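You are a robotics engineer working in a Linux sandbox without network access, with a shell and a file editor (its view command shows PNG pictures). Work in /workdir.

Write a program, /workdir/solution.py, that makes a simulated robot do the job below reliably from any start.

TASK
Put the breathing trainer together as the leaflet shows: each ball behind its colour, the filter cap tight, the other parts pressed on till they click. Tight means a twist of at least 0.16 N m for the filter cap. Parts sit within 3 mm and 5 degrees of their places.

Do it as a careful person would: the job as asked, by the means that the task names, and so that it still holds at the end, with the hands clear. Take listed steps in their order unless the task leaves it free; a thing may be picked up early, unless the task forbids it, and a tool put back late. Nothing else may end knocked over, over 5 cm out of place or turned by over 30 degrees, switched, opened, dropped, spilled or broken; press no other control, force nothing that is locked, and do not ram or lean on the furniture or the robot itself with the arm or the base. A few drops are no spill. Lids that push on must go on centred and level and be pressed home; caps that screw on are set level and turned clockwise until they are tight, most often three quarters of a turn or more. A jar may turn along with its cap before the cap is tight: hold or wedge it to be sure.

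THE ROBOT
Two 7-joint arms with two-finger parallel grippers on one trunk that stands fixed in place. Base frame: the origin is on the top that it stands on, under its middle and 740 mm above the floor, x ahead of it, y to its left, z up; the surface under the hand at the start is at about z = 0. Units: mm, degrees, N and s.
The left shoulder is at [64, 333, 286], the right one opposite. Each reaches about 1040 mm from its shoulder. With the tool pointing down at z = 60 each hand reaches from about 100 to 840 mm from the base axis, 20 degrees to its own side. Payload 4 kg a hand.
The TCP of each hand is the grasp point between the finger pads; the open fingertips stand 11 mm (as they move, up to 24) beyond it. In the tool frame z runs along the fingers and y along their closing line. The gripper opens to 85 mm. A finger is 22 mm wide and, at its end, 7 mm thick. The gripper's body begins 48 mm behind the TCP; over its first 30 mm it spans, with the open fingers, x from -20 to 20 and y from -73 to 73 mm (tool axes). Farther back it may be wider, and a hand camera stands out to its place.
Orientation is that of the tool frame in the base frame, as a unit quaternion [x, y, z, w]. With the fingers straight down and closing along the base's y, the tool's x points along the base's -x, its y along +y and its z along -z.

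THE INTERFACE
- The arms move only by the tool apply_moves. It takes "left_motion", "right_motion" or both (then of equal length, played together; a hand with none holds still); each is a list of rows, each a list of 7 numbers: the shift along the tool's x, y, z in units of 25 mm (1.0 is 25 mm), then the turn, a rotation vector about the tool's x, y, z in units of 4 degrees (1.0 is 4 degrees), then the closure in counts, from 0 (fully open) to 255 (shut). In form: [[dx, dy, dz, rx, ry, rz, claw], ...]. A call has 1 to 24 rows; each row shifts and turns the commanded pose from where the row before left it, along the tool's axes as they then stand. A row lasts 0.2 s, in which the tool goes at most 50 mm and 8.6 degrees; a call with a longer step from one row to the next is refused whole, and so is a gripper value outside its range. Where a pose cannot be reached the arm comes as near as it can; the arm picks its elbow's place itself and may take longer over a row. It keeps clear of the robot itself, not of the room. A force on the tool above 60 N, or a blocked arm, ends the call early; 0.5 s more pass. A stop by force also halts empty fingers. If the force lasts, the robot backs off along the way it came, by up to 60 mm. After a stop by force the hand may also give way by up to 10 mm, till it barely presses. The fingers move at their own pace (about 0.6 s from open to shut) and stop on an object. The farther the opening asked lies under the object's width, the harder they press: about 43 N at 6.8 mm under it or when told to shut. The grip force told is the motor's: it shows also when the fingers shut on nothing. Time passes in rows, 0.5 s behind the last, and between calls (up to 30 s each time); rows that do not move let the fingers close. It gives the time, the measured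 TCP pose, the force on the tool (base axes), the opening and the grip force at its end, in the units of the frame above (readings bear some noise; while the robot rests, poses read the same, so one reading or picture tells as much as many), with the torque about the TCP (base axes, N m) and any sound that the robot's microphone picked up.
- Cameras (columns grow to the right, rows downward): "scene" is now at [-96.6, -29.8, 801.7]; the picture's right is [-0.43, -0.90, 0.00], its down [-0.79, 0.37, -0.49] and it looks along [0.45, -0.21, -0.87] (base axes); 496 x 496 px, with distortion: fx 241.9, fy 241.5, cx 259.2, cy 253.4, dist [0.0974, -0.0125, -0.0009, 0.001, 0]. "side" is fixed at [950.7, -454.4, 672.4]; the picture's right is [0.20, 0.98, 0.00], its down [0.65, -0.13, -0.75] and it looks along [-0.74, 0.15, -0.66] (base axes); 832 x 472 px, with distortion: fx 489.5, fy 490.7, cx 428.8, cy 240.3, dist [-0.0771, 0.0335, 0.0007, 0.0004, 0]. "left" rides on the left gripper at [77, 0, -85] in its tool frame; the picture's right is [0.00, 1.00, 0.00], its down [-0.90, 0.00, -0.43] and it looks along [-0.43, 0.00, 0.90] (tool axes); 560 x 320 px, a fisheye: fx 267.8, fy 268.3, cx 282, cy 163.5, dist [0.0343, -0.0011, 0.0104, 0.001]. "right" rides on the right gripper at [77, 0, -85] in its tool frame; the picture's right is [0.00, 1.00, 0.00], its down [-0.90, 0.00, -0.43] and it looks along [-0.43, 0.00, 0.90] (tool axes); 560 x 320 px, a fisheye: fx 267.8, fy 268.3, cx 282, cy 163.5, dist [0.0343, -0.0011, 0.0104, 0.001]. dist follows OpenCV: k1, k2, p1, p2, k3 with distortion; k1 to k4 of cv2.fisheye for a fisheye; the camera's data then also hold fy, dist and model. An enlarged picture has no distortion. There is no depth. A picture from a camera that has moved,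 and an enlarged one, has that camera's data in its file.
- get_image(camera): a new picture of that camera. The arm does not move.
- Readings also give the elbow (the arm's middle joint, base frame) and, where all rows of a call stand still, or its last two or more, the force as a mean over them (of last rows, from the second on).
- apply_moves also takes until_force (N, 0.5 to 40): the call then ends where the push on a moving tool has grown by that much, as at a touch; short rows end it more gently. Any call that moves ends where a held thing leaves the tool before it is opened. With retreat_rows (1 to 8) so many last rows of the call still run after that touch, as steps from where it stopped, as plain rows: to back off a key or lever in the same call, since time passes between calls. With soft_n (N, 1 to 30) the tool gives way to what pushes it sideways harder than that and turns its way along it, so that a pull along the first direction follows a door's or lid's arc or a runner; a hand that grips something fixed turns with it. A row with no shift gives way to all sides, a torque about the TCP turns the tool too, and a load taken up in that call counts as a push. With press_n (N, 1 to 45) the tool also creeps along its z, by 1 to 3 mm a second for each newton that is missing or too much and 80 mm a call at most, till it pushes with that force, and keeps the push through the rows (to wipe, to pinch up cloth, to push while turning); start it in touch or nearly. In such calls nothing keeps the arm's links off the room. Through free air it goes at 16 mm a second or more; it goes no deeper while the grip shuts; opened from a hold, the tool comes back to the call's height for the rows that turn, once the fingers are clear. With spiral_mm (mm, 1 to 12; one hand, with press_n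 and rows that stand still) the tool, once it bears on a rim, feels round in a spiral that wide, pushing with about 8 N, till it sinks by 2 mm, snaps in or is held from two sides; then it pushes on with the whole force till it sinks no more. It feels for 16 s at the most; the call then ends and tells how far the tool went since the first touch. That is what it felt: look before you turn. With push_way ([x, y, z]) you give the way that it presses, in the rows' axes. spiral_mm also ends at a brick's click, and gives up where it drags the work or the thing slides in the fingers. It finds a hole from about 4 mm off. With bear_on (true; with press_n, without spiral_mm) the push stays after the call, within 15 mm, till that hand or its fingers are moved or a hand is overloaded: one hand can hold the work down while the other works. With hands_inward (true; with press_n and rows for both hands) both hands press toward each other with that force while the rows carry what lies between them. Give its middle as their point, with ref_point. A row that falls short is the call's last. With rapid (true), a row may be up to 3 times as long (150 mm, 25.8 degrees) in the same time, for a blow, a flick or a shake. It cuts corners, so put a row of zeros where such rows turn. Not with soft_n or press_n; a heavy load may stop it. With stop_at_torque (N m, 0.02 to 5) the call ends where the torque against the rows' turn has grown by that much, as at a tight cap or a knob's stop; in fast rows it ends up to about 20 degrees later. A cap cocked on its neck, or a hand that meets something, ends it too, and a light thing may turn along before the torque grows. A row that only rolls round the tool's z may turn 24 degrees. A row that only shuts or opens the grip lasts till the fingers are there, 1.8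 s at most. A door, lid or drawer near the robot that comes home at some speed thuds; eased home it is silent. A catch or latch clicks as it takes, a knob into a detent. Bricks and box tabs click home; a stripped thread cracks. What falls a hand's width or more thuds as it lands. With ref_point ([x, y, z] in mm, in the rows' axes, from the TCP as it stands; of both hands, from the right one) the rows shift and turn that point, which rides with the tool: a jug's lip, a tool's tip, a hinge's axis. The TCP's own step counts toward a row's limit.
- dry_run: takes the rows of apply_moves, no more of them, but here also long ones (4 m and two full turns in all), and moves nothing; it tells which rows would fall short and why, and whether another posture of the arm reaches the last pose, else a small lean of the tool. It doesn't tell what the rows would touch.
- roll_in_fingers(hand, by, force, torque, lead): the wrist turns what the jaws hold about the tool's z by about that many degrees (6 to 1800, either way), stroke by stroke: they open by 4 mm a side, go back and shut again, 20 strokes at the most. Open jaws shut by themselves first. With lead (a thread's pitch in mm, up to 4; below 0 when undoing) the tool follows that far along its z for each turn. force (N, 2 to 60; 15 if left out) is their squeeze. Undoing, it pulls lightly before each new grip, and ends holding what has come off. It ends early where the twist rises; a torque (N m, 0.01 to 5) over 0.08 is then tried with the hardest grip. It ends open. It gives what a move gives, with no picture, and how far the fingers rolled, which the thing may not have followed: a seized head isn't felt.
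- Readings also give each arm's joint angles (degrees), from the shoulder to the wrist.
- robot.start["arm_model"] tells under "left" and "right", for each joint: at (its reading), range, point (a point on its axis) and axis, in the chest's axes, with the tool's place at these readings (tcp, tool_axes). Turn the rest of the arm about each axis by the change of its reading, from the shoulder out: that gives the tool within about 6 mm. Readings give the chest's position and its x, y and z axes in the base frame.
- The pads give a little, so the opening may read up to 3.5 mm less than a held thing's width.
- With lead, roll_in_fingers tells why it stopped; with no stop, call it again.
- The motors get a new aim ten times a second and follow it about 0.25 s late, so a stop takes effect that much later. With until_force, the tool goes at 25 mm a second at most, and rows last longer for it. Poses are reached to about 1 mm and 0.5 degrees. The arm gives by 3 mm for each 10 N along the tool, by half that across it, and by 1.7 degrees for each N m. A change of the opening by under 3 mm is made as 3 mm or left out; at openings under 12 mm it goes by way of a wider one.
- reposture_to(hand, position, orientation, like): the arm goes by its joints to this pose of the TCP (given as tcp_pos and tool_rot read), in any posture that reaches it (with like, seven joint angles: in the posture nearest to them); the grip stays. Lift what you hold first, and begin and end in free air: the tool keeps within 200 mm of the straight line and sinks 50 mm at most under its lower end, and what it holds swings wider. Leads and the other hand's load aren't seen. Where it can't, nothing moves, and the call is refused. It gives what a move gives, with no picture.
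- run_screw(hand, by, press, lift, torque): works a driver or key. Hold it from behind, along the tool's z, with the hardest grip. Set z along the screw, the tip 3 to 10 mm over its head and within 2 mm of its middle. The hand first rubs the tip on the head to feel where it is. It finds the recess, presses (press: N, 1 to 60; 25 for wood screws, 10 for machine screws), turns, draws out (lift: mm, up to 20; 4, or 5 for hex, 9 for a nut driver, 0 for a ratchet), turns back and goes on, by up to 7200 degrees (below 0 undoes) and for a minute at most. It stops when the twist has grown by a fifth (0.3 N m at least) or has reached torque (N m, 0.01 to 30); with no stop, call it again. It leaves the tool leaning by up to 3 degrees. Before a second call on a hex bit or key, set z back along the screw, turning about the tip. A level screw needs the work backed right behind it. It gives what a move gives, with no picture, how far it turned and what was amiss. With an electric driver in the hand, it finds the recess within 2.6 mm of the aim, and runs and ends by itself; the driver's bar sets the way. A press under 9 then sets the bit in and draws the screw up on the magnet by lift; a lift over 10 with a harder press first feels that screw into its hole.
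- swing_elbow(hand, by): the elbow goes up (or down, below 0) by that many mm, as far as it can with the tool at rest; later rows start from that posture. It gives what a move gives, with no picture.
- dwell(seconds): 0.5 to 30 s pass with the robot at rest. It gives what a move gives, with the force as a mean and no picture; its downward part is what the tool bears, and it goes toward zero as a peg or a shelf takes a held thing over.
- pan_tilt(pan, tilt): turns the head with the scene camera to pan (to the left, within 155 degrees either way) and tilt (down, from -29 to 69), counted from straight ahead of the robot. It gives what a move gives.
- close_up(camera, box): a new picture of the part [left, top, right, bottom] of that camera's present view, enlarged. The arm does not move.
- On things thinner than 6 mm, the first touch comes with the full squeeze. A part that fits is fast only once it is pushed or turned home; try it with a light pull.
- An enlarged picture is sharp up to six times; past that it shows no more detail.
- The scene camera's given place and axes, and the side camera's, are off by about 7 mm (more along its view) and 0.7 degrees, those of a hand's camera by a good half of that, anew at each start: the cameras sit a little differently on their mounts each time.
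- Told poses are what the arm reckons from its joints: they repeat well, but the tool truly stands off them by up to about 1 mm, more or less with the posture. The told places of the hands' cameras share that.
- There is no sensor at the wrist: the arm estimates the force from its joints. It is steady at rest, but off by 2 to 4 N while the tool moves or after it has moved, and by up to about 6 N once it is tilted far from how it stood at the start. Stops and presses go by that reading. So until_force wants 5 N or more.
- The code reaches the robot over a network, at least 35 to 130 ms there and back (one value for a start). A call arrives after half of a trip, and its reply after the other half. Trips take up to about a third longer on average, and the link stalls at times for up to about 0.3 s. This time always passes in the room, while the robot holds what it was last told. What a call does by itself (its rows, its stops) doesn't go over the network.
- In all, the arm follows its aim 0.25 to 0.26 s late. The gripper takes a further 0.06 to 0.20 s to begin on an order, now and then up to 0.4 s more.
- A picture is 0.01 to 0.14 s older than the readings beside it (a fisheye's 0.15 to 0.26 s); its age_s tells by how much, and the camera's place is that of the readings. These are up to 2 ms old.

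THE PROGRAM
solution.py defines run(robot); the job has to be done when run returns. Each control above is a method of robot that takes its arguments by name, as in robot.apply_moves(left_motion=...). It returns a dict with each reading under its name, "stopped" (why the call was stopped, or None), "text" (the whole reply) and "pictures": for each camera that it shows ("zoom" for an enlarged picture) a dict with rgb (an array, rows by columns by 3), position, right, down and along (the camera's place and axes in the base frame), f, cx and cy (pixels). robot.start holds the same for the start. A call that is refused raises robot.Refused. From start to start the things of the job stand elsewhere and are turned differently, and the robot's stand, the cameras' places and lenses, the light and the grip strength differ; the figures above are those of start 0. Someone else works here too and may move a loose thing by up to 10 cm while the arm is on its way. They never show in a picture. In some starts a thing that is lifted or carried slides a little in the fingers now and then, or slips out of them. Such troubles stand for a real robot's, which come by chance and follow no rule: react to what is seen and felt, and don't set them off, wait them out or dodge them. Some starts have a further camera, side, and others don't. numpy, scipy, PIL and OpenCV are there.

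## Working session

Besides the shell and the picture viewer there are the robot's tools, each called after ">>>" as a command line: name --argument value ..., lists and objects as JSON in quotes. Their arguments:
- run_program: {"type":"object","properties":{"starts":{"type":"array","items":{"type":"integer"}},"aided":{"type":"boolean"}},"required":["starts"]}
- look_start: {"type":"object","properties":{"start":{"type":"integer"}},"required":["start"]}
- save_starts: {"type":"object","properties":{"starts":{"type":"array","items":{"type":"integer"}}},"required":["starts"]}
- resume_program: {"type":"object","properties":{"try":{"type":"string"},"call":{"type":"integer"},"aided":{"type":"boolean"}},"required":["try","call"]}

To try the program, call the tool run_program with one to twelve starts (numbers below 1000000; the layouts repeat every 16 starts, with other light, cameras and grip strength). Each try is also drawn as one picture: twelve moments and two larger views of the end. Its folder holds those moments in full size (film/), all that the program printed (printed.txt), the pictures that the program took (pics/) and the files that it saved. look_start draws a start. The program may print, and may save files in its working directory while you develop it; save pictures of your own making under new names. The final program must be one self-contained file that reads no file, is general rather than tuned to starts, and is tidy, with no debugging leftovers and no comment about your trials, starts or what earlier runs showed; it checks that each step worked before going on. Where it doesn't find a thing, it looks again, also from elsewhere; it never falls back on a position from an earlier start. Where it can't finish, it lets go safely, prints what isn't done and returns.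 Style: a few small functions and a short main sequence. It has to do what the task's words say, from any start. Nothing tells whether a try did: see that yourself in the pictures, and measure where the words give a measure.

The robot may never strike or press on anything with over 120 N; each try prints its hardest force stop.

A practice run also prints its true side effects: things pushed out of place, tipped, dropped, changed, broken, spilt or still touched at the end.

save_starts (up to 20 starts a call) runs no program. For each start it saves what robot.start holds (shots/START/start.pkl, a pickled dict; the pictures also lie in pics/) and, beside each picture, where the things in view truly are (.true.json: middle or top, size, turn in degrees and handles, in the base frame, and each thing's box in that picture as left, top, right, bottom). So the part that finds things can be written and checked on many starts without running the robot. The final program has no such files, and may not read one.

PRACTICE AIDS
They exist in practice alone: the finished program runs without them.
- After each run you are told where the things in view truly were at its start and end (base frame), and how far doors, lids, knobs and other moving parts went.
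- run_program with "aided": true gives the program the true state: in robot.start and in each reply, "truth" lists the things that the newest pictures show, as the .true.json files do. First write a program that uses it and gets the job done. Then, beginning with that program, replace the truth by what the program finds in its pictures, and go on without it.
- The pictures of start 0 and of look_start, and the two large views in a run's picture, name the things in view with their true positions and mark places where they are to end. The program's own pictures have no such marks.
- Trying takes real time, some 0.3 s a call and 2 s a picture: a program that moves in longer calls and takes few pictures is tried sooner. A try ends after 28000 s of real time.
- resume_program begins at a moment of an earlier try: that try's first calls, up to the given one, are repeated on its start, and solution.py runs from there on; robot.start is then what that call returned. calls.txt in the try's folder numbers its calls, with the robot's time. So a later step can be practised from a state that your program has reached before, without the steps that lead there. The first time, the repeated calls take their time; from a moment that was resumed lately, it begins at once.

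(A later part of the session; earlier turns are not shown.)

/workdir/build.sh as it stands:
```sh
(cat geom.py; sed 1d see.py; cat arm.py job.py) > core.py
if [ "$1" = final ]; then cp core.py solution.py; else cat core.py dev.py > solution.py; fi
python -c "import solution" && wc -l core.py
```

```bash
cd /workdir && sh build.sh final && sed -n 1,420p solution.py
```

```text
1070 core.py
"""Puts the breathing trainer together with one hand, guided by that hand's camera and by the clicks it hears."""
from collections import namedtuple
from contextlib import suppress
from copy import copy
from itertools import product

import numpy as np
import cv2
from scipy.ndimage import gaussian_filter1d
from scipy.spatial.transform import Rotation as Rot

# ---------------------------------------------------------------- the parts' shapes

UP = np.array([0., 0., 1.])


def flat(deg):
    a = np.radians(deg)
    return np.stack([np.cos(a), np.sin(a), 0 * a], -1)


def bearing(v):
    return np.degrees(np.arctan2(v[..., 1], v[..., 0]))


def wrap(deg):
    return (deg + 180) % 360 - 180


def norm(v):
    return np.linalg.norm(v, axis=-1)


def unit(v):
    return v / (norm(v)[..., None] + 1e-12)


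def dot(a, b):
    return (a * b).sum(-1)


def turn(vector):
    return Rot.from_rotvec(vector, degrees=True).as_matrix()


def solid(z0, z1, r, x=0, y=0, hx=0, hy=0, soft=0):
    """An upright cylinder at (x, y), stretched to a box by hx and hy, its rims rounded by soft."""
    return x, y, z0, z1, r, hx, hy, soft


TUBE_X = {'red ball': -58, 'yellow ball': -16, 'green ball': 26}
SHAPES = {
    'base': [solid(0, 20, 6, hx=76.7, hy=46.7, soft=6), solid(20, 28.6, 6.5, 62, 26), solid(20, 34, 14.8, 58, -28), solid(34, 34, 11.7, 58, -28)]
    + [s for x in TUBE_X.values() for s in (solid(20, 28, 13.6, x, 26), solid(30.2, 30.2, 4.8, x, 26), solid(20.3, 20.3, 7.5, x, -1))],
    'bridge': [solid(0, 22, 4, hx=74, hy=15, soft=3.5), solid(22.3, 22.3, 7.2, 62, 0)],
    'filter': [solid(1, 23.8, 11)],
    'filter cap': [solid(0, 26, 19.4), solid(26, 32, 16.1), solid(32, 43, 8), solid(44, 44, 5)],
    'tube': [solid(0, 105, 16), solid(104.9, 105, 14.3)],
    'pipe': [solid(0, 105, 9.5), solid(105, 105, 7)],
    'connector': [solid(0, 40, 11.5), solid(40, 49, 8), solid(50, 50, 5)],
    'mouthpiece': [solid(0, 21, 11.5), solid(21, 22, 14.1), solid(22, 34.5, 8.9), solid(34.5, 34.5, 6.4)],
    'dust cap': [solid(0, 15, 12)],
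    'rest': [solid(0, 11, 4, hx=71, hy=18)],
    'idle hand': [solid(-20, 400, 100)],
    'leaflet': [solid(-1, 0, 2, 0, 148.5, hx=208, hy=146.5)],
    **{ball: [solid(.15, 24.85, 12.35, soft=12.35)] for ball in TUBE_X}}


TINTS = {  # brightness, blueness and greenness against the table; the least mistakable parts first
    'base': (0, 1, .06), 'leaflet': (.2, .25, 0), 'bridge': (0, 1.1, .07), 'filter cap': (-.14, .8, .27), 'dust cap': (-.05, -.95, .1),
    'red ball': (-.28, -.75, -.38), 'yellow ball': (-.1, -1, .48), 'green ball': (-.24, .4, .53), 'connector': (0, .55, 0),
    'pipe': (.14, .22, -.03), 'filter': (.25, .33, -.04), 'mouthpiece': (.12, .25, -.03), 'tube': (0, .13, 0)}
WOOD = np.array([-.5, .07])
REST_Z = 9.4


def gap(P, shape):
    """Signed distance of points from a solid."""
    x, y, z0, z1, r, hx, hy, soft = shape
    side = np.hypot((np.abs(P[..., 0] - x) - hx).clip(0), (np.abs(P[..., 1] - y) - hy).clip(0)) - r + soft
    end = np.abs(P[..., 2] - (z0 + z1) / 2) - (z1 - z0) / 2 + soft
    return np.hypot(side.clip(0), end.clip(0)) + np.maximum(side, end).clip(None, 0) - soft


def outline(shape, eye, step):
    """Points on the edges that a solid shows to the eye, and the outward normals across the line of sight."""
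    x, y, z0, z1, r, hx, hy, soft = shape
    out = flat(np.linspace(0, 360, int(6.3 * r / step) + 6, endpoint=False))
    rim = out * (r - soft)
    if hx:
        sides = [(h, h * [hx, hy, 0] + h * (r - soft) + np.abs(np.cross(UP, h)) * t)
                 for h, half in zip(flat(np.arange(0, 360, 90)), (hy, hx, hy, hx)) for t in np.arange(-half, half, step * 1.5)]
        out, rim = np.array(sides).transpose(1, 0, 2)
    edges = []
    for z, sign in ((z1 - soft, 1), (z0 + soft, -1))[:1 + (z1 > z0)]:
        P = rim + [x, y, z]
        N = unit(np.cross(eye - P, np.cross(out, UP))) * np.sign(eye[2] - z)
        shown = (N[:, 2] * sign >= 0) | ((eye[2] - z) * sign > 0 and not soft)
        P, N = (P + soft * N)[shown], N[shown]
        edges.append((P, unit(N - unit(eye - P) * dot(N, unit(eye - P))[:, None])))
    away = eye - [x, y, eye[2]]
    if not hx and not soft and norm(away) > r:
        z = np.arange(z0 + step / 2, z1, step)[:, None] * UP
        for h in flat(bearing(away) + np.degrees(np.arccos(r / norm(away))) * np.array([-1, 1])):
            edges.append((z + h * r + [x, y, 0], h + 0 * z))
    return [np.concatenate(e) for e in zip(*edges)]


class Thing:
    """A part that stands or lies on a spot, kept as the place of its foot and its axes."""

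    def __init__(self, name, spot, yaw=0., lying=False):
        self.name, self.shapes, self.lying = name, SHAPES[name], lying
        self.height, self.radius = np.max(self.shapes, 0)[3:5]
        self.R = turn(UP * yaw) @ turn([63 if name == 'leaflet' else 90 * lying, 0, 0])
        self.p = spot + lying * (UP * self.radius - self.R[:, 2] * self.height / 2)

    def yaw(self):
        return bearing(self.R[:, 0])

    def middle(self):
        return self.at(UP * self.height / 2)

    def local(self, P):
        return (P - self.p) @ self.R

    def at(self, P):
        return self.p + P @ self.R.T

    def gap(self, P):
        P = self.local(P)
        return np.min([gap(P, s) for s in self.shapes if s[3] > s[2]], 0)

    def hides(self, P, eye):
        P, eye, hidden = self.local(P), self.local(eye), np.zeros(len(P), bool)
        for s in [s for s in self.shapes if s[3] > s[2]]:
            x, y, z0, z1, r, hx, hy, _ = s
            box = np.array([[[x - hx - r, y - hy - r, z0]], [[x + hx + r, y + hy + r, z1]]])
            ends = np.sort((box - P) / (eye - P + 1e-9), 0)
            t = np.linspace(ends[0].max(1), ends[1].min(1), 12).clip(0, 1)
            hidden |= (gap(P + t[..., None] * (eye - P), s) < -.2).any(0)
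        return hidden

    def edges(self, eye, step=1.5):
        """The edge points that the eye sees, their normals, and which of them are rims of holes and dots."""
        lines = [outline(s, self.local(eye), step) for s in self.shapes]
        P, N = (np.concatenate(e) for e in zip(*lines))
        marks = np.repeat([s[2] == s[3] for s in self.shapes], [len(line[0]) for line in lines])
        shown = ~self.hides(self.at(P), eye)
        return self.at(P[shown]), N[shown] @ self.R.T, marks[shown]


# ---------------------------------------------------------------- seeing

class View:
    """A picture as log brightness, blueness and greenness, with its camera."""

    def __init__(self, picture, tool=np.eye(3), mount=np.zeros(6)):
        self.tool, self.f, self.centre = tool, picture['f'], np.array([picture['cx'], picture['cy']])
        self.eye, self.axes = np.array(picture['position']), np.array([picture[k] for k in ('right', 'down', 'along')])
        self.remount(mount)
        log = np.log(np.asarray(picture['rgb'], np.float32) + 10)
        self.colours = cv2.GaussianBlur(log @ np.float32([[.17, -1, -.5], [.17, 0, 1], [.17, 1, -.5]]), (0, 0), .8)

    def remount(self, by):
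        self.eye = self.eye + self.tool @ by[:3]
        self.axes = self.axes @ turn(self.tool @ by[3:]).T

    def project(self, P):
        q = (P - self.eye) @ self.axes.T
        return q[..., :2] / q[..., 2:].clip(1) * self.f + self.centre

    def shows(self, P, margin=3):
        uv = self.project(P)
        return ((uv > margin) & (uv < np.array(self.colours.shape[1::-1]) - margin)).all(-1)

    def sample(self, P):
        uv = np.resize(self.project(P).astype(np.float32), (P.size // 900 + 1, 300, 2))
        return cv2.remap(self.colours, uv, None, cv2.INTER_LINEAR, borderMode=cv2.BORDER_REPLICATE).ravel()[:P.size].reshape(P.shape)

    def edges(self, things, others=(), step=1.5):
        P, N = (np.concatenate(e) for e in zip(*(thing.edges(self.eye, step)[:2] for thing in things)))
        shown = self.shows(P) & ~self.blocked(P, [*things, *others])
        return P[shown], N[shown]

    def blocked(self, P, things):
        return np.any([P[:, 2] > self.eye[2]] + [thing.hides(P, self.eye) for thing in things if thing.name != 'tube'], 0)

    def across(self, P, N, reach):
        """Offsets in mm across the edges, and how strongly the picture changes at each."""
        pixel = norm(P.mean(0) - self.eye) / self.f
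        offsets = np.arange(-reach, reach, pixel / 2)
        change = gaussian_filter1d(self.sample(P[:, None] + N[:, None] * offsets[:, None]), max(2, .3 / pixel), 1, 1)
        strength = norm(gaussian_filter1d(change, .8, 0)) * 10
        return offsets, (strength - .7 * gaussian_filter1d(strength, 8, 1)).clip(0)


def lever(P, N, centre):
    """How far edges move across themselves for a shift (mm) and a turn (degrees) about the centre."""
    return np.hstack([N, np.radians(np.cross(P - centre, N))])


def peaks(offsets, strength, near, width):
    """The offset of the edge that lies nearest to the expected one, and its weight."""
    i = (strength * np.exp(-((offsets - near[:, None]) / width) ** 2 / 2)).argmax(1)[:, None]
    i = (i + np.arange(-3, 4)).clip(0, len(offsets) - 1)
    w = np.take_along_axis(strength, i, 1) ** 4 + 1e-12
    found = dot(w, offsets[i]) / w.sum(1)
    return found, np.tanh(w.max(1) ** .25 / .06) / (1 + ((found - near) / width * 2) ** 2)


def solve(J, found, weight, spread):
    return np.linalg.solve(J.T @ (J * weight[:, None]) + np.diag(1 / spread ** 2), J.T @ (found * weight))


def align(view, things, others, free, reach, riders=()):
    """Moves things as one onto their edges, by the motions in the rows of free; the first three are searched widely.
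    Returns the share of edges found."""
    centre, total = things[0].p, np.zeros(len(free))
    for wide in (True, False):
        P, N = view.edges(things, others)
        if len(P) < 20:
            return 0
        offsets, strength = view.across(P, N, 1.5 * reach * wide + 3)
        J, amount = lever(P, N, centre) @ free.T, np.zeros(len(free))
        if wide:
            size = np.abs(J[:, :3]).max(0)
            steps = (np.minimum(reach, 3 * size) / .8).astype(int)
            tries = np.stack(np.meshgrid(*[np.arange(-n, n + 1) * .8 / s for n, s in zip(steps, size)]), -1).reshape(-1, len(size))
            hits = np.tanh(gaussian_filter1d(strength, .4 / np.ptp(offsets[:2]), 1) / .06)[::2]
            at = ((tries @ J[::2, :3].T - offsets[0]) / np.ptp(offsets[:2])).round().astype(int).clip(0, len(offsets) - 1)
            amount[:3] = tries[(hits[np.arange(len(hits)), at].mean(1) - .005 * norm(tries * size)).argmax()]
        for width in (1.6, 1.3, 1, 1, 1):
            found, weight = peaks(offsets, strength, J @ amount, width * max(.6, 3 * np.ptp(offsets[:2])))
            amount = solve(J, found + J @ total, weight, np.ones(len(free))) - total
        total += amount
        centre = displace([*things, *riders], amount @ free, centre)
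    return weight.mean()


def displace(things, by, centre):
    for thing in things:
        thing.p, thing.R = centre + by[:3] + turn(by[3:]) @ (thing.p - centre), turn(by[3:]) @ thing.R
    return centre + by[:3]


ON_TABLE = np.eye(6)[[0, 1, 5]]
MOUNT_SPREAD = np.array([2, 2, 2, .05, .05, .01, 9, 9, 9])


def calibrate(views, base, mount):
    """Improves on how the hand's camera sits off its told place, from views of the base from several sides."""
    for reach in (15, 3, 2):
        rows, misfit = [], 0
        for view in views:
            seen = Thing('base', base.p, base.yaw())
            align(view, [seen], [], np.eye(6)[[0, 1, 5, 2]] * 5, reach)
            misfit = max(misfit, norm(seen.p - base.p))
            P, N = view.edges([seen])
            found, weight = peaks(*view.across(P, N, 3), np.zeros(len(P)), .6)
            J = -lever(P, N, view.eye) @ np.kron(np.eye(2), view.tool)
            rows.append((np.hstack([J, lever(P, N, base.p) @ ON_TABLE.T]), found + dot(P - base.at(seen.local(P)), N), weight))
        J, found, weight = map(np.concatenate, zip(*rows))
        by = solve(J, found + J[:, :6] @ mount, weight, MOUNT_SPREAD) - np.r_[mount, 0, 0, 0]
        mount = mount + by[:6]
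        displace([base], by[6:] @ ON_TABLE, base.p)
        for view in views:
            view.remount(by[:6])
    return mount, misfit


def off_colour(colours, name):
    """How far colours are from a part's; 1 is the limit."""
    tint = np.array(TINTS[name][1:])
    error = colours[..., 1:] - WOOD - tint
    return np.hypot(error @ unit(tint) / (.3 + .3 * norm(tint)), error @ unit(tint)[::-1].dot([[1, 0], [0, -1]]) / .2)


def contrasts(view, thing, shifts, step):
    """The outline and marks of a part, and for each of its shifts how well the picture changes across them, and the colours inside."""
    step = max(step, 3.3) if thing.name == 'tube' else step  # clear plastic shows its tint only some way in
    P, N, marks = thing.edges(view.eye, step * 1.5)
    use = marks | ~thing.hides(2 * (P + N * step * .6) - view.eye, view.eye)
    P, N, marks, tint = P[use], N[use], marks[use], np.array(TINTS[thing.name])
    inside, outside = (view.sample(shifts[:, None] + P + side * step * N) for side in (-.6, .6))
    hits = np.tanh(np.where(marks, norm(inside - outside) / .3, (inside - outside) @ tint / (tint @ tint) * 2))
    return P, N, marks, hits, inside


def likeness(view, thing, shifts, step):
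    """How well the picture suits a part on every side and at its holes and dots, for each shift of the part."""
    P, N, marks, hits, inside = contrasts(view, thing, shifts, step)
    hits = np.where(view.shows(shifts[:, None] + P), hits, .2)
    ahead = thing.yaw() if thing.shapes[0][5] or thing.lying else bearing(view.eye - thing.p)
    group = np.where(marks, 4, (bearing(N) - ahead + 45) % 360 // 90)
    sides = [hits[:, group == g].mean(1).clip(.03) for g in np.unique(group)]
    return np.exp(np.log(sides).mean(0) - off_colour(np.median(inside[:, ~marks], 1), thing.name) ** 4)


def showing(view, thing, others):
    """How well a part shows where it is thought to be, as far as the others leave it in sight."""
    P, N, _, hits, _ = contrasts(view, thing, np.zeros((1, 3)), 2)
    shown = view.shows(P) & ~view.blocked(P + 2 * N, others) & ~view.blocked(P - 2 * N, others)
    return hits[0, shown].sum() / max(shown.sum(), 8)


def open_spots(view, thing, near, radius, step, others):
    """The spots within radius of near where the picture has the part's colour and no other thing accounts for it."""
    ticks = np.arange(-radius, radius + 1, step)
    grid = np.stack(np.meshgrid(near[0] + ticks, near[1] + ticks, REST_Z * (thing.name in TUBE_X)), -1).reshape(-1, 3)
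    grid = grid[view.shows(grid)]
    if thing.name == 'leaflet':
        return grid
    above = UP * (thing.radius if thing.lying else thing.shapes[0][3] * .7)
    grid = grid[off_colour(view.sample(grid + above), thing.name) < 1.3]
    for other in others:
        grid = grid[other.gap(grid + UP * 10) > 5]
        if thing.lying or other.name != 'tube':
            grid = grid[~other.hides(grid + above, view.eye)]
    return grid


def candidates(view, name, near, radius, others, lying):
    """The three likeliest places of a part within radius of near, each with its score."""
    model = Thing(name, near, 0, lying)
    length = model.height / 2 if lying else model.shapes[0][5]
    step, swing = np.clip(length / 11, 3, 12), 60 if name == 'leaflet' else 180
    grid = open_spots(view, model, near, radius, step, others)
    tiles, best = np.unique(grid // (view.eye[2] / 4), axis=0, return_inverse=True)[1].ravel(), np.zeros((len(grid), 2))
    for tile in np.unique(tiles):
        here = np.flatnonzero(tiles == tile)
        middle = grid[here].mean(0)
        for yaw in np.arange(-swing, swing, np.degrees(step * 1.5 / length)) + bearing(middle - near) - 90 if length else [0]:
            thing = Thing(name, middle, yaw, lying)
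            if name == 'leaflet' and thing.local(view.eye)[2] < 100:
                continue
            score = likeness(view, thing, grid[here] - middle, step)
            better = score > best[here, 0]
            best[here[better]] = np.c_[score, yaw + 0 * score][better]
    found = []
    while len(found) < 3 and len(grid) and best[:, 0].max() > .2:
        i = best[:, 0].argmax()
        thing = Thing(name, grid[i], best[i, 1], lying)
        align(view, [thing], others, ON_TABLE[:2 + (length > 0)] * 5, step + 1)
        found.append((best[i, 0] if name == 'leaflet' else likeness(view, thing, np.zeros((1, 3)), step * .7)[0], thing))
        best[norm(grid - grid[i]) < 5 * step] = 0
    return found


def spot(view, name, near, radius, others=(), least=None, fallen=False):
    """The part of that name in the view, or None. Pale parts and the bridge are easily mistaken, so they need a higher score."""
    least = least or (.45 if name in ('base', 'leaflet', 'filter cap', 'dust cap', *TUBE_X) else .66)
    found = candidates(view, name, near, radius, others, False)
    if fallen and name not in ('bridge', *TUBE_X):
        found += candidates(view, name, near, radius, others, True)
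    return max([(least, None)] + found, key=lambda f: f[0])[1]


# ---------------------------------------------------------------- the arm

SHOULDER = {'left': np.array([60., 330., 286.]), 'right': np.array([60., -330., 286.])}
UPPER_ARM, FOREARM, WRIST, PALM = 420.8, 314.3, 309.5, -44
CAMERA = np.array([77., 0., -85.])
CAMERA_AXES = np.array([[0, 1, 0], [-.903, 0, -.43], [-.43, 0, .903]])
Load = namedtuple('Load', 'foot axes balls')


def tool_axes(heading, lean):
    """The tool pointing down with its camera toward the heading, its wrist leaning that way too."""
    h, a = flat(heading + 0. * lean), np.radians(lean + 0. * heading)[..., None]
    x, z = np.cos(a) * h - np.sin(a) * UP, -np.sin(a) * h - np.cos(a) * UP
    return np.stack([x, np.cross(z, x), z], -1)


def tip_length(width):
    return np.sqrt(57.15 ** 2 - (width / 2 - 4.9) ** 2) - 32.8


def finger_balls(width):
    """The fingers as balls (x, y, z, radius) in the tool's frame."""
    w, tip = width / 2, tip_length(width)
    balls = [(x, w + 3.5, tip - d, 3.6) for x in (-7.5, 0, 7.5) for d in (3.6, 10, 17)]
    balls += [(x, w + 6, tip - d, 6.5) for x in (-5, 5) for d in (24, 32)] + [(0, w + 12, tip - 45, 15), (0, w / 2 + 33, -42, 16)]
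    return np.vstack([balls, np.multiply(balls, [1, -1, 1, 1])])


BODY_BALLS = np.array(
    [(x, side * y, z, r) for side in (-1, 1) for x, y, z, r in ((0, 53, -64, 20), (0, 22, -68, 20), (60, 25, -155, 26))]
    + [(0, 0, -68, 20), (78, 0, -93, 26), (-47, 0, -85, 22), (-47, 0, -105, 22), (0, 0, -112, 42), (0, 0, -140, 42)]
    + [(0, 0, z, 48) for z in (-180, -220, -265, -310)])


def rod_gap(P, a, b, radius):
    t = (dot(P - a, b - a) / dot(b - a, b - a)).clip(0, 1)
    return norm(P - a - t[..., None] * (b - a)) - radius


def robot_gap(P):
    """The distance of points from the robot's shoulders, its head and the pole that bears it."""
    fixed = [solid(0, 335, 50, *s[:2]) for s in SHOULDER.values()]
    fixed += [solid(0, 70, 55), solid(0, 130, 5, hx=70, hy=25), solid(700, 870, 85, -135)]
    return np.min([gap(P, s) for s in fixed] + [rod_gap(P, UP * 120, np.array([-170, 0, 700]), 35)], 0)


class Hand:
    name = 'hand'

    def __init__(self, robot, side):
        self.robot, self.side, self.shoulder = robot, side, SHOULDER[side]
        self.claw, self.clicks, self.load = 0, 0, None
        self.note(robot.start)

    def note(self, reply):
        self.p, self.R = np.array(reply[self.side + '_tcp_pos']), Rot.from_quat(reply[self.side + '_tool_rot']).as_matrix()
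        self.width, self.joints = reply[self.side + '_width'], reply[self.side + '_joint angles']
        self.stopped, self.short, self.dropped = reply['stopped'], 'out of reach' in reply['text'], 'left the tool' in reply['text']
        heard = ' '.join(line for line in reply['text'].splitlines() if line.startswith('heard'))
        self.clicks += heard.count('snap') - heard.count('pop')

    def move(self, p, R=None, step=45., **how):
```

```bash
cd /workdir && sed -n 420,800p solution.py
```

```text
    def move(self, p, R=None, step=45., **how):
        """Moves through one pose or several, and tells whether it came to the last."""
        rows, p0, R0 = [], self.p, self.R
        for p1, R1 in zip(np.reshape(p, (-1, 3)), np.reshape(self.R if R is None else R, (-1, 3, 3))):
            w = Rot.from_matrix(R0.T @ R1).as_rotvec(degrees=True)
            n = int(max(norm(p1 - p0) / step, norm(w) / 8.5) + .999)
            rows += [[*((p1 - p0) @ R0 @ turn(w * i / n) / n / 25), *(w / n / 4), self.claw] for i in range(n)]
            p0, R0 = p1, R1
        self.send(rows, **how)
        return not self.stopped and norm(self.p - p0) < 6

    def rise(self, by):
        """Goes straight up; a second time if the first only took a push off."""
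        goal = self.p + UP * max(0, by)
        if not self.move(goal) and not self.stopped:
            self.move(goal)

    def send(self, rows, **how):
        for i in range(0, len(rows), 24):
            self.note(self.robot.apply_moves(**{self.side + '_motion': np.array(rows[i:i + 24]).tolist()}, **how))
            if self.stopped or self.short:
                break

    def still(self, rows=1, **how):
        self.send([[0, 0, 0, 0, 0, 0, self.claw]] * rows, **how)

    def pushing(self, force):
        return dict(press_n=force, push_way=(-UP @ self.R).tolist())

    def push(self, force, spot):
        """Presses down, and takes back the hand's sideways drift from a spot."""
        back = (spot - self.p) * [1, 1, 0] @ self.R / 25
        self.send([[*shift, 0, 0, 0, self.claw] for shift in (back, 0 * back, 0 * back)], **self.pushing(force))

    def grip(self, width):
        self.claw = int(np.clip(255 * (1 - width / 85), 0, 255))
        self.still(2)

    def hold(self, part):
        """Notes how a part sits in the fingers: its foot, its axes and balls round its foot, in the tool's frame."""
        foot, axes = (part.p - self.p) @ self.R, self.R.T @ part.R
        self.load = Load(foot, axes, [[*(foot + side * part.shapes[0][5] * axes[:, 0]), 18] for side in (-1, 1)])

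    def hides(self, P, eye):
        balls = finger_balls(self.width)
        centres = self.p + balls[:, :3] @ self.R.T - eye
        along = centres @ unit(P - eye).T
        return ((norm(centres)[:, None] ** 2 - along ** 2 < (balls[:, 3:] + .5) ** 2) & (along < norm(P - eye))).any(0)

    def joint_room(self, p, R):
        """How far poses are from the arm's limits with its elbow up, and where the elbow is."""
        wrist = p - WRIST * R[..., 2]
        reach, way = norm(wrist - self.shoulder), unit(wrist - self.shoulder)
        along = ((UPPER_ARM ** 2 - FOREARM ** 2 + reach ** 2) / (2 * reach)).clip(-UPPER_ARM, UPPER_ARM)[..., None]
        elbow = self.shoulder + way * along + unit(UP - way * way[..., 2:]) * np.sqrt(UPPER_ARM ** 2 - along ** 2)
        fore = unit(wrist - elbow)
        bend = np.degrees(np.arccos(dot(fore, R[..., 2]).clip(-1, 1)))
        roll = np.degrees(np.abs(np.arctan2(dot(fore, R[..., 1]), dot(fore, R[..., 0]))))
        inward = np.degrees(np.arcsin(dot(np.cross(fore, R[..., 2]), unit(np.cross(UP, way))).clip(-1, 1)))
        return np.min([reach - 246, 725 - reach, 2 * (114 - bend), 2 * (inward - 5), 168 - roll], 0), elbow

    def cost(self, p, R, width, things):
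        """Grows as poses near the arm's limits, the robot, the table or the things; up to about 10 is safe."""
        balls = np.vstack([finger_balls(width), BODY_BALLS, *(self.load.balls if self.load else [])])
        P, radius = p[..., None, :] + np.einsum('...ij,kj->...ki', R, balls[:, :3]), balls[:, 3]
        room, elbow = self.joint_room(p, R)
        own = np.minimum(robot_gap(P), rod_gap(P, self.shoulder, elbow[..., None, :], 48)) - radius
        rest = np.min([thing.gap(P) - radius for thing in things] + [(P[..., 2] - radius) * 10 + 20], 0)
        return 10 * np.exp([-room / 8, (8 - own.min(-1)) / 6, (3 - rest.min(-1)) / 3]).sum(0)

    def polar(self, p, R):
        """A pose as the wrist's bearing and distance from the shoulder, the height, the wrist's roll and the lean."""
        wrist, heading = p - WRIST * R[:, 2] - self.shoulder, bearing(R[:, 1]) + 90
        lean = np.degrees(np.arcsin(-R[:, 2] @ flat(heading)))
        return np.array([bearing(wrist), norm(wrist[:2]), p[2], wrap(heading - bearing(wrist)), lean])

    def arc(self, a, b):
        """Poses from one polar pose to another."""
        n = int(max(np.abs(b - a) * [(a[1] + b[1]) / 4500, 1 / 40, 1 / 40, 0, 1 / 7]) + abs((b - a)[[0, 3]].sum()) / 7.5) + 2
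        q = np.linspace(a, b, n)
        R = tool_axes(q[:, 0] + q[:, 3], q[:, 4])
        p = self.shoulder + flat(q[:, 0]) * q[:, 1:2] + WRIST * R[..., 2]
        return np.c_[p[:, :2], q[:, 2]], R

    def route(self, p, R, floor, things):
        """The poses of a safe way round the shoulder to a point over p: at the height floor, or else higher or tucked in."""
        routes = []
        for extra, tucked in product(range(0, 250, 50), (False, True)):
            a, b = (self.polar(q + UP * max(0, floor + extra - q[2]), axes) for q, axes in ((self.p, self.R), (p, R)))
            corners = [a, *[np.r_[c[0], min(c[1], 300), c[2:]] for c in (a, b) if tucked], b]
            way, turns = map(np.concatenate, zip(*map(self.arc, corners, corners[1:])))
            routes.append((self.cost(way, turns, self.width, things).max() + extra / 50 + 4 * tucked, way, turns))
        return min(routes, key=lambda route: route[0])[1:]

    def travel(self, p, R, floor, things):
        """Goes up, over and down to a pose. Where the way is barred it goes back along it."""
        way, turns = self.route(p, R, floor, things)
        if self.move(way, turns):
            return self.move(p, R, step=30)
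        passed = (norm(way - self.p) + 200 * norm(turns - self.R).max(-1)).argmin()
        if not self.dropped:
            self.move(way[:passed][::-1], turns[:passed][::-1])
        return False

    def untwist(self):
        """Rises and takes the joints back to the plain posture with the elbow up."""
        self.rise(360 - self.p[2])
        way = np.clip(bearing(self.p - self.shoulder), -60, 60)
        R = tool_axes(way, np.clip(self.polar(self.p, self.R)[4], -20, 20))
        with suppress(self.robot.Refused):
            self.note(self.robot.reposture_to(
                hand=self.side, position=(self.shoulder * [1, 1, 0] + flat(way) * 300 + UP * 380).tolist(),
                orientation=Rot.from_matrix(R).as_quat().tolist(), like=[-np.sign(self.shoulder[1]) * way, 10, 0, 90, 0, 85, 0]))

    def park(self):
        start = self.polar(self.p + UP * max(0, 320 - self.p[2]), self.R)
        self.move(*self.arc(start, np.array([np.clip(start[0], -30, 30), 290, 470, *start[3:]])))


# ---------------------------------------------------------------- the job

# The part's width, the fingertips' height over its foot, how far it slides on,
# how far a light push may leave it proud, and the opening for pressing on its top.
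Grip = namedtuple('Grip', 'width tips entry proud top', defaults=(0, 0, 0))
GRIPS = {
    'filter': Grip(22, 13, 10, 5.5), 'filter cap': Grip(39, 9, 22, 4), 'tube': Grip(32, 75, 10, 7, 44), 'pipe': Grip(19, 75, 10, 7),
    'bridge': Grip(38, 10, 8, 5), 'connector': Grip(23, 22, 12, 9), 'mouthpiece': Grip(18, 24, 10, 8.5), 'dust cap': Grip(24, 3, 12, 7),
    **{ball: Grip(25, 5, 0, 3) for ball in TUBE_X}}
STEPS = [  # the leaflet's order, with the place on the base where each part's foot is brought
    ('filter', (58, -28, 24)), ('filter cap', (58, -28, 26)),
    *[('tube', (x, 26, 20)) for x in TUBE_X.values()], *[(ball, (x, 26, 122)) for ball, x in TUBE_X.items()],
    ('pipe', (62, 26, 20)), ('bridge', (0, 26, 117)),
    ('connector', (58, -28, 52)), ('mouthpiece', (58, -28, 92)), ('dust cap', (58, -28, 114))]
THREAD_TURN, THREAD_DEPTH = 1080, 6
REVERSIBLE = ('filter', 'tube', 'pipe')
# Ways to handle a lying part: with the camera toward its top (1) or foot (-1), the lean on taking it and on putting it down.
RESCUES = [(1, 40, -50), (-1, -50, 40)] + [(side, lean, lean) for side in (1, -1) for lean in (-20, 0, 15, 30)]


class Stuck(Exception):
    pass


def grasp_point(foot, R, name):
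    """Where the TCP is when the tool, with axes R, holds an upright part."""
    width, tips = GRIPS[name][:2]
    return foot + UP * (tips + 11 * np.abs(R[..., 2, 0]) - 8 * R[..., 2, 2])[..., None] - R[..., 2] * (tip_length(width) - 8)


def grasp_of(part, R):
    """The same for a part as it rests; a lying one is held just over the table, as far from its foot as an upright one."""
    tips = GRIPS[part.name].tips
    return grasp_point(part.at(UP * (tips + 13.5)) * [1, 1, 0] + UP * (2.5 - tips) if part.lying else part.p, R, part.name)


class Job:
    def __init__(self, robot):
        self.robot, self.hand, self.mount = robot, None, np.zeros(6)
        self.base, self.built, self.loose, self.cleared, self.taken_at = None, [], [], [], None

    def things(self, but=None):
        return [thing for thing in [self.base, *self.built, *self.loose] if thing is not but]

    # Looking

    def look_round(self):
        """Finds the base and the leaflet with the head, and gives the job to the nearer hand."""
        camera = self.robot.start['pictures']['scene']
        box = [int(c + side * .6 * camera['f']) for side in (-1, 1) for c in (camera['cx'], camera['cy'])]
        for pan in (None, -25, 25, 0, -55, 55):
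            if pan is not None:
                self.robot.pan_tilt(pan=pan, tilt=52)
            view = View(self.robot.close_up(camera='scene', box=box)['pictures']['zoom'])
            self.base = self.base or spot(view, 'base', np.array([300, 0, 0]), 700)
            leaflet = self.base and spot(view, 'leaflet', self.base.p, 450)
            if leaflet:
                self.loose.append(leaflet)
                break
        if not self.base:
            raise Stuck('I cannot see the base')
        sides = ['left', 'right'][::1 if self.base.p[1] > 0 else -1]
        self.hand = Hand(self.robot, sides[0])
        idle = Hand(self.robot, sides[1])
        idle.park()
        self.loose.append(Thing('idle hand', idle.p))

    def look(self, at, size):
        """An enlarged picture from the hand's camera, size mm wide at that point."""
        hand = self.hand
        hand.still()
        camera = self.robot.start['pictures'][hand.side]
        ray, limit = CAMERA_AXES @ ((at - hand.p) @ hand.R - CAMERA), np.array(camera['rgb'].shape[1::-1])
        middle = [camera['cx'], camera['cy']] + camera['f'] * np.arctan2(norm(ray[:2]), ray[2]) * unit(ray[:2])
        box = middle.clip(20, limit - 20) + np.array([[-1], [1]]) * camera['f'] * np.arctan(size / 2 / norm(ray))
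        reply = self.robot.close_up(camera=hand.side, box=box.clip(0, limit).astype(int).ravel().tolist())
        return View(reply['pictures']['zoom'], hand.R, self.mount)

    def view_of(self, at, distance, size, side, lean, floor):
        """Takes the camera to that distance from a point, about side degrees round from straight beyond it, and looks."""
        hand = self.hand
        headings, leans = np.meshgrid(np.arange(0, 360, 15.), np.arange(-46, 30, 5.))
        R = tool_axes(headings, leans)
        ray = R @ [-.27, 0, .963]
        p = at - ray * distance - R @ CAMERA
        sight = at - ray[..., None, :] * np.linspace(40, distance, 10)[:, None]
        cost = hand.cost(p, R, 85, self.things()) + (floor - p[..., 2]).clip(0) + (60 - robot_gap(sight).min(-1)).clip(0) / 10
        cost += (wrap(headings - bearing(at - hand.shoulder) - side) / 40) ** 2 + ((leans - lean) / 8) ** 2
        best = np.unravel_index(cost.argmin(), cost.shape)
        self.travel(p[best], R[best], max(floor, 190))
        return self.look(at, size)

    def travel(self, p, R, floor=190):
        """Takes the hand to a pose, with its load clear of the tall parts, and tells whether it got there."""
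        hand = self.hand
        floor = max(floor, 165 + norm(hand.load.foot)) if hand.load else floor
        there = hand.travel(p, R, floor, self.things())
        if there and abs(hand.joints[0]) < 150:
            return True
        if hand.stopped and (hand.load or not hand.dropped):
            return False
        if not hand.stopped:
            hand.untwist()
        return hand.travel(p, R, floor, self.things())

    def calibrate(self):
        """Learns how the hand's camera sits on its mount; starts over if the views of the base do not agree."""
        for guess in (0, 14, -14):
            views, self.mount = [], np.r_[guess * CAMERA_AXES[2], 0, 0, 0]
            for distance, side, lean in ((460, -90, -15), (240, -100, 0), (240, 0, 0), (240, 100, 0), (420, 90, -15)):
                view = self.view_of(self.base.p + UP * 20, distance, 230, side, lean, 135)
                seen = spot(view, 'base', self.base.p, 40, least=.25)
                if not seen:
                    self.find_base()
                    continue
                views.append(view)
                self.base, (self.mount, misfit) = seen, calibrate(views, seen, self.mount)
                if misfit > 2.5:
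                    break
            if len(views) > 3 and misfit <= 2.5:
                return
        raise Stuck('I cannot get a steady view of the base')

    def sweep(self, near=None):
        """Views of the table: round a point first, then all round the shoulder, from two sides in turn."""
        shoulder = self.hand.shoulder * [1, 1, 0]
        inward = -np.sign(shoulder[1])
        spots = [(shoulder + r * flat(inward * angle), side * inward) for r, angle, side in (
            (220, 110, -30), (250, 60, 30), (240, 0, 0), (230, -55, 0), (420, -38, 90), (470, -8, -90), (380, 75, 90), (420, 30, -110))]
        spots += [(at + 40 * flat(100. * i), side + (70 if side <= 0 else -150)) for i, (at, side) in enumerate(spots)]
        if near is not None:
            spots = [(near, 0), (near, 90)] + sorted(spots, key=lambda s: norm(s[0] - near))
        for at, side in spots:
            yield self.view_of(at * [1, 1, 0] + UP * 30, 460, 400, side, 10, 290)

    def search(self, names, near=None):
        names = sorted(names, key=list(TINTS).index)
        for view in self.sweep(near):
            for name in list(names):
                part = spot(view, name, view.eye, 600, self.things(), fallen=near is not None)
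                if part:
                    self.loose.append(part)
                    names.remove(name)
            if not names:
                return
        raise Stuck('I cannot find the ' + ' and the '.join(names))

    def find_base(self):
        for view in self.sweep(self.base.p):
            seen = spot(view, 'base', view.eye, 600, self.loose)
            if seen:
                displace([self.base, *self.built], np.r_[seen.p - self.base.p, UP * wrap(2 * (seen.yaw() - self.base.yaw())) / 2], self.base.p)
                return
        raise Stuck('I cannot find the base')

    def follow_base(self, view, in_front):
        """Brings the base's place up to date and tells how far it moved; if it is not in the view, looks for it."""
        was, shown = self.base.p, [self.base] + [part for part in self.built if part.name not in TUBE_X]
        hidden = [part for part in self.built if part.name in TUBE_X]
        align(view, shown, in_front, np.vstack([ON_TABLE * 5, np.eye(6)[2] * .3]), 8, hidden)
        if showing(view, self.base, self.built + in_front) > .4:
            return norm(self.base.p - was)
        self.find_base()
        return np.inf

    def survey(self):
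        self.search([name for name, _ in STEPS])
        balls = np.array([part.p for part in self.loose if part.name in TUBE_X])
        self.loose.append(Thing('rest', balls.mean(0) * [1, 1, 0], bearing(balls[0] - balls[1])))

    # Handling

    def plan(self, part, seat, tried):
        """The tool's axes for taking a part and for setting it on, with one lean for both so that it stays upright.
        It shuns the headings tried before."""
        hand, width, things = self.hand, GRIPS[part.name].width, self.things(but=part)
        leans, keyed = np.arange(-35, 36, 5.)[:, None], part.name == 'bridge'
        headings = part.yaw() + np.arange(0, 360, 180 if keyed else 10)
        axes = [tool_axes(headings + by, leans) for by in (0, self.base.yaw() - part.yaw())]
        take, put = (hand.cost(grasp_point(foot, R, part.name), R, width + 14, things)
                     for foot, R in zip((part.p, self.base.at(seat)), axes))
        take = take + sum(3 * near ** 2 + near for old in tried for near in [flat(headings) @ flat(bearing(old[:, 0]))])
        cost = take[:, :, None] + put[:, None] + ((leans / 10) ** 2 * (1 + (leans < 0)))[..., None] + keyed * 1e6 * (1 - np.eye(len(headings)))
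        lean, i, j = np.unravel_index(cost.argmin(), cost.shape)
        return axes[0][lean, i], axes[1][lean, j]

    def resight(self, part):
        """Looks at a part below the hand, brings its place up to date and tells how far it was off."""
        was, others, long = part.middle(), self.things(but=part), part.name == 'bridge' or part.lying
        view = self.look(was, 200 if long else 130)
        free = np.eye(6)[:3] if part.name in TUBE_X else ON_TABLE[:2 + long]
        share = align(view, [part], others + [self.hand], free * 5, 8)
        if share * showing(view, part, others + [self.hand]) > .11:
            return norm((part.middle() - was)[:2])
        self.loose.remove(part)
        self.loose += filter(None, [spot(view, part.name, was, 110, others)])
        return np.inf

    def take(self, part, R):
        """Comes down on a part and grips it, provided that it stays where it was seen."""
        hand, width = self.hand, GRIPS[part.name].width
        hand.claw = int(255 - 3 * (width + 16))
        if not self.travel(grasp_of(part, R) + UP * 70, R) or self.resight(part) > 4:
            return False
        if hand.move(grasp_of(part, R), R, until_force=15) and (part.lying or self.resight(part) < 3):
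            hand.grip(width - 8)
            if -4 < hand.width - width < 2:
                self.loose.remove(part)
                self.cleared.append(part.middle() * [1, 1, 0])
                self.taken_at = hand.p, hand.R
                part.p = part.p - hand.R[:, 1] * dot(part.p - hand.p, hand.R[:, 1])
                hand.hold(part)
                return True
            hand.grip(width + 16)
        hand.rise(70)
        return False

    def put_down(self, p, R):
        """Lowers the held part to the table at that pose of the tool, and lets go."""
        if self.travel(p + UP * 20, R):
            self.hand.move(p - UP * 3, R, until_force=6)
        self.release()

    def effort(self, p, R, part):
        """The cost of coming straight down to a pose with the fingers open for a part."""
        return self.hand.cost(p + [0 * UP, 200 * UP], R, GRIPS[part.name].width + 16, self.things()).sum()

    def landing(self, part, R, side, lean, upright):
        """The best cleared spot and heading for putting down a lying part that was taken with axes R: cost, tool's pose, middle."""
        options = []
        for spot, heading in product([part.middle() * [1, 1, 0], *self.cleared], range(0, 360, 20)):
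            then, R1 = Thing(part.name, spot, heading + 90 * side, not upright), tool_axes(heading, lean)
            p1, axis = then.p + R1 @ R.T @ (grasp_of(part, R) - part.p), then.at(UP * np.linspace(0, then.height, 5)[:, None])
            room = min(thing.gap(axis).min() for thing in self.things()) - then.radius
            cost = self.effort(p1, R1, part) + 10 * np.exp(2 - room / 4) + norm(spot - part.p) / 300
            if not upright:
                R2 = tool_axes(bearing(then.R[:, 2]), 40)
                cost += 10 + self.effort(grasp_of(then, R2), R2, part)
            options.append((cost, p1, R1, spot))
        return min(options, key=lambda option: option[0])

    def rescue(self, part, tried):
        """Stands a lying part up by leaning over its top end; where there is no room for that, lays it down in a handier way."""
        self.loose.remove(part)
        ends = [Thing(part.name, part.middle() * [1, 1, 0], part.yaw() + flip, True) for flip in (0, 180)[:1 + (part.name in REVERSIBLE)]]
        options = []
        for (side, lean, end_lean), part in product(RESCUES, ends):
            heading = bearing(side * part.R[:, 2])
            R = tool_axes(heading, lean)
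            cost = self.effort(grasp_of(part, R), R, part) + 15 * sum(norm(R - old).max() < .2 for old in tried)
            if cost < 60:
                more, *landing = self.landing(part, R, side, end_lean, lean != end_lean)
                options.append((cost + more, part, R, *landing))
        if not options:
            raise Stuck(f'the {part.name} lies where I cannot take it')
        _, part, R, p1, R1, spot = min(options, key=lambda option: option[0])
        self.loose.append(part)
        tried.append(R)
        if self.take(part, R):
            self.put_down(p1, R1)
            self.search([part.name], spot)
```

```bash
cd /workdir && sed -n 800,1070p solution.py
```

```text
    def pick(self, name, seat):
        """Takes an upright part, and returns it with the tool's axes for setting it on."""
        last, tried = self.base.p, []
        for _ in range(12):
            if not self.nearest(name, last):
                self.search([name], last)
            part = self.nearest(name, last)
            last = part.p
            if part.lying:
                self.rescue(part, tried)
                continue
            R, R_seat = self.plan(part, seat, tried)
            if self.take(part, R):
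                return part, R_seat
            tried.append(R)
        raise Stuck('I cannot get hold of the ' + name)

    def nearest(self, name, to):
        return min([part for part in self.loose if part.name == name], key=lambda part: (part.lying, norm(part.p - to)), default=None)

    def holding(self, part):
        """Whether the part is still in the fingers; if so it is placed where they carry it."""
        hand = self.hand
        part.p, part.R = hand.p + hand.R @ hand.load.foot, hand.R @ hand.load.axes
        return hand.width > GRIPS[part.name].width - 5

    def regauge(self, view, part, doubt):
        """Corrects the held part's place; it counts as having slid only if that suits the picture better by doubt."""
        hand, slid = self.hand, copy(part)
        free = np.vstack([np.eye(6)[:3] * 3, np.r_[0, 0, 0, hand.R[:, 1] * 2]])
        if align(view, [slid], [hand], free, 8) > align(view, [part], [hand], free / 5, 2) + doubt:
            part.p, part.R = slid.p, slid.R
        hand.hold(part)

    def aim(self, part, seat, R, doubt):
        """Brings the held part over its seat, looks at both, and returns the pose that seats it; None if it fell."""
        hand, over = self.hand, UP * (GRIPS[part.name].entry + 30)
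        for _ in range(8):
            p, R = self.seating(part, seat, R)
            near = norm((p - hand.p)[:2]) < 10 and norm(R - hand.R).max() < .2
            there = hand.move(p + over, R) if near else self.travel(p + over, R)
            view = self.look(self.base.at(seat) / 2 + self.base.p / 2 + UP * 10, 320)
            if not self.holding(part):
                return None
            was = part.p
            self.regauge(view, part, doubt)
            if self.follow_base(view, [hand, part]) < 3 and norm(part.p - was) < 3 and there:
                return self.seating(part, seat, R)
        raise Stuck('I cannot line up the ' + part.name)

    def seating(self, part, seat, R):
        """The tool's pose near the axes R at which the held part sits upright in its seat."""
        foot, axes, _ = self.hand.load
        tilt = np.degrees(np.cross(R @ axes[:, 2], UP))
        R = turn(tilt * (norm(tilt) > 2.5 and part.name not in TUBE_X)) @ R
        if part.name == 'bridge':
            R = turn(UP * wrap(self.base.yaw() - bearing(R @ axes[:, 0]))) @ R
        return self.base.at(seat) - R @ foot, R

    def set_on(self, part, seat, R):
        """Slides the held part onto its seat with a light push and returns the hand's height when home; None if it fell."""
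        hand, grip, clicks = self.hand, GRIPS[part.name], self.hand.clicks
        for attempt, doubt in enumerate((.19, .13, .05, .05, .05)):
            pose = self.aim(part, seat, R, doubt)
            if not pose:
                return None
            p, R = pose
            hand.move(p + UP * (grip.entry + 3 * (grip.entry > 0)), R, step=20)
            if grip.entry:
                feel = dict(spiral_mm=3 + attempt, **hand.pushing(16)) if attempt else hand.pushing(12)
                hand.still(8 + grip.entry // 2, **feel)
            if hand.clicks > clicks:
                return p[2]
            if not self.holding(part):
                return None
            if -8 < hand.p[2] - p[2] < grip.proud or not self.lift_off(part):
                return p[2]
        raise Stuck(f'the {part.name} does not go on')

    def lift_off(self, part):
        """Lifts the held part from its seat and tells whether it came off; if the base comes up too, sets both down again."""
        hand, down, base, in_front = self.hand, self.hand.p, copy(self.base), [*self.built, self.hand, part]
        hand.rise(40)
        view = self.look(base.p + UP * 20, 320)
        if not self.holding(part):
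            return True
        align(view, [base], in_front, ON_TABLE * 5, 8)
        if showing(view, base, in_front) > .4:
            return True
        hand.move(down, until_force=10)
        return False

    def release(self):
        hand = self.hand
        hand.load = None
        hand.grip(hand.width + 13)
        hand.rise(45)

    def press(self, home, most, clicks):
        """Pushes harder and harder on one spot, until the part clicks or the hand sinks past its home height."""
        hand, spot = self.hand, self.hand.p
        for force in range(most, 15, -4)[::-1]:
            if hand.clicks > clicks or hand.p[2] < home - 3:
                break
            hand.push(force, spot)

    def over_top(self, part, opening):
        """The most upright pose that bears on a part's top: with the palm of the open hand, or with the shut fingertips."""
        headings, leans = np.meshgrid(part.yaw() + np.arange(0, 360, 10.), np.arange(0, 31, 3.))
        hand, R = self.hand, tool_axes(headings, leans)
        contact = R[..., 2] * PALM if opening else R[..., 2] * tip_length(0) + R[..., 0] * leans[..., None].clip(0, 9)
        p = part.p + UP * part.height - contact
        cost = hand.cost(p + UP * 4, R, opening, self.things(but=part)) + hand.cost(p - UP * 10, R, opening, []) + (leans / 2) ** 2
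        best = np.unravel_index(cost.argmin(), cost.shape)
        return p[best], R[best]

    def press_top(self, part, clicks):
        """Looks where a part has got to, and presses it home from above."""
        hand, opening = self.hand, GRIPS[part.name].top
        clear = 75 if opening else 10
        p, R = self.over_top(part, opening)
        if not self.travel(p + UP * (clear + 30), R):
            return
        hand.grip(opening)
        self.follow_base(self.look(part.p / 2 + self.base.p / 2 + UP * 10, 320), [hand])
        p, R = self.over_top(part, opening)
        if self.travel(p + UP * clear, R) and hand.move(p + UP * 8, R, until_force=15):
            hand.still(8, **hand.pushing(12))
            self.press(p[2] - 8, 45, clicks)
            if hand.clicks <= clicks:
                hand.move(hand.p - UP * 3, step=1)
        hand.grip(opening * 1.25)
        hand.rise(clear + 35)

    def regrip(self, part, seat, old):
        """Grips a part on its seat from another side, which sets it straight.
        Returns the hand's height when home; None if the part is gone."""
        hand, width, R = self.hand, GRIPS[part.name].width, self.plan(part, seat, [old])[0]
        p = grasp_of(part, R)
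        hand.grip(width + 14)
        if not (self.travel(p + UP * 45, R) and hand.move(p + UP * 3, R, until_force=15)):
            raise Stuck(f'I cannot reach the {part.name} on its seat')
        hand.grip(width - 8)
        return p[2] if hand.width > width - 5 else None

    def click_home(self, part, seat, home, clicks):
        """Presses the held part until it clicks: in the grip, on its top, and in a new grip. False if it fell off."""
        hand, R = self.hand, self.hand.R
        for attempt in range(4):
            if attempt:
                home, R = self.regrip(part, seat, R), hand.R
            if home is None:
                return False
            self.press(home, 45, clicks)
            self.release()
            if hand.clicks <= clicks:
                self.press_top(part, clicks)
            if hand.clicks > clicks:
                return True
        raise Stuck(f'the {part.name} does not click')

    def stroke(self, foot):
        """The longest clockwise turn of the hand round the filter cap that takes little lean."""
        hand, best = self.hand, (np.inf, None)
        things = [thing for thing in self.things() if thing.name not in ('filter', 'filter cap')]
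        for lean in np.arange(0, 33, 4.):
            R = tool_axes(bearing(foot - hand.shoulder) + np.arange(160, -161, -8.), lean)
            free = hand.cost(grasp_point(foot, R, 'filter cap'), R, 54, things) < 12
            run = max((run[free[run]] for run in np.split(np.arange(len(R)), np.flatnonzero(~free))), key=len)
            if len(run) > 3:
                best = min(best, (THREAD_TURN / 8 / (len(run) - 1) + (lean / 10) ** 2, R[run]), key=lambda b: b[0])
        if best[1] is None:
            raise Stuck('there is no room to turn the filter cap')
        return best[1]

    def tighten(self, cap, seat):
        """Turns the cap on, stroke by stroke, pressing the base to the table, until the twist stops it twice."""
        hand, turned, R = self.hand, 0, self.stroke(cap.p)
        foot = lambda: self.base.at(seat - UP * THREAD_DEPTH * min(turned / THREAD_TURN, 1))
        while turned < THREAD_TURN + 400:
            yaw = self.base.yaw()
            hand.grip(53)
            if not self.travel(grasp_point(foot(), R[0], cap.name) + UP * 40, R[0], 90):
                break
            cap.p = foot()
            if self.follow_base(self.look(self.base.p + UP * 20, 230), [hand]) > 4:
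                R = self.stroke(foot())
                continue
            turned += wrap(self.base.yaw() - yaw)
            hand.move(grasp_point(foot(), R[0], cap.name), R[0], step=20)
            hand.grip(31)
            hand.still(3, **hand.pushing(20))
            done, stops = 0, []
            while done < len(R) * 8 - 16 and len(stops) < 8:
                rest = R[int(done / 8 + 1.5):]
                P = grasp_point(foot(), rest, cap.name)
                twist = .3 if turned < THREAD_TURN + 100 else .2
                hand.move(np.c_[P[:, :2], hand.p[2] + 0 * P[:, 2]], rest, **hand.pushing(20), stop_at_torque=twist)
                done = (bearing(R[0, :, 1]) - bearing(hand.R[:, 1]) + 20) % 360 - 20
                if not hand.stopped:
                    break
                stops.append(done)
                if len(stops) > 1 and stops[-1] - stops[-2] < 25 and turned + done > THREAD_TURN - 80:
                    cap.p = self.base.at(seat - UP * THREAD_DEPTH)
                    return
            if done < 10:
                break
            turned += done
        raise Stuck('the filter cap does not get tight')

    def ball_inside(self, ball):
        """Looks straight down the ball's tube."""
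        ball.p = ball.p * [1, 1, 0] + UP * 30
        view = self.view_of(ball.p, 290, 100, 0, -16, 190)
        return np.percentile(off_colour(view.sample(ball.p + UP * 15 + 8 * flat(np.arange(0, 360, 10))), ball.name), 10) < 1.3

    def fit(self, name, seat):
        """Does one step of the leaflet."""
        hand, seat = self.hand, np.array(seat, float)
        for _ in range(4):
            part, R = self.pick(name, seat)
            clicks = hand.clicks
            home = self.set_on(part, seat, R)
            if home is not None:
                part = Thing(name, self.base.at(seat), self.base.yaw())
                self.built.append(part)
                if self.fasten(part, seat, home, clicks):
                    return
                self.built.remove(part)
            hand.load = None
            self.search([name], hand.p)
        raise Stuck(f'the {name} keeps falling')

    def fasten(self, part, seat, home, clicks):
        """Makes fast a part that the hand holds on its seat, lets it go and tells whether it stayed there."""
        if part.name in TUBE_X:
            self.release()
            return self.ball_inside(part)
        if part.name == 'filter':
            self.press(home + 4, 28, clicks)
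        elif part.name == 'filter cap':
            self.release()
            self.tighten(part, seat)
        else:
            return self.click_home(part, seat, home, clicks)
        self.release()
        return True

    def finish(self):
        """Puts back whatever is still held, lets go and takes the hand clear."""
        hand = self.hand
        if hand.load:
            self.put_down(*self.taken_at)
        hand.grip(hand.width + 13)
        hand.rise(280 - hand.p[2])


def run(robot):
    job, left = Job(robot), list(STEPS)
    try:
        job.look_round()
        job.calibrate()
        job.survey()
        while left:
            job.fit(*left[0])
            left.pop(0)
    except (Stuck, robot.Refused) as why:
        print(f'Stopped: {why}. Not done: ' + ', '.join(name for name, _ in left))
    if job.hand:
        job.finish()
```

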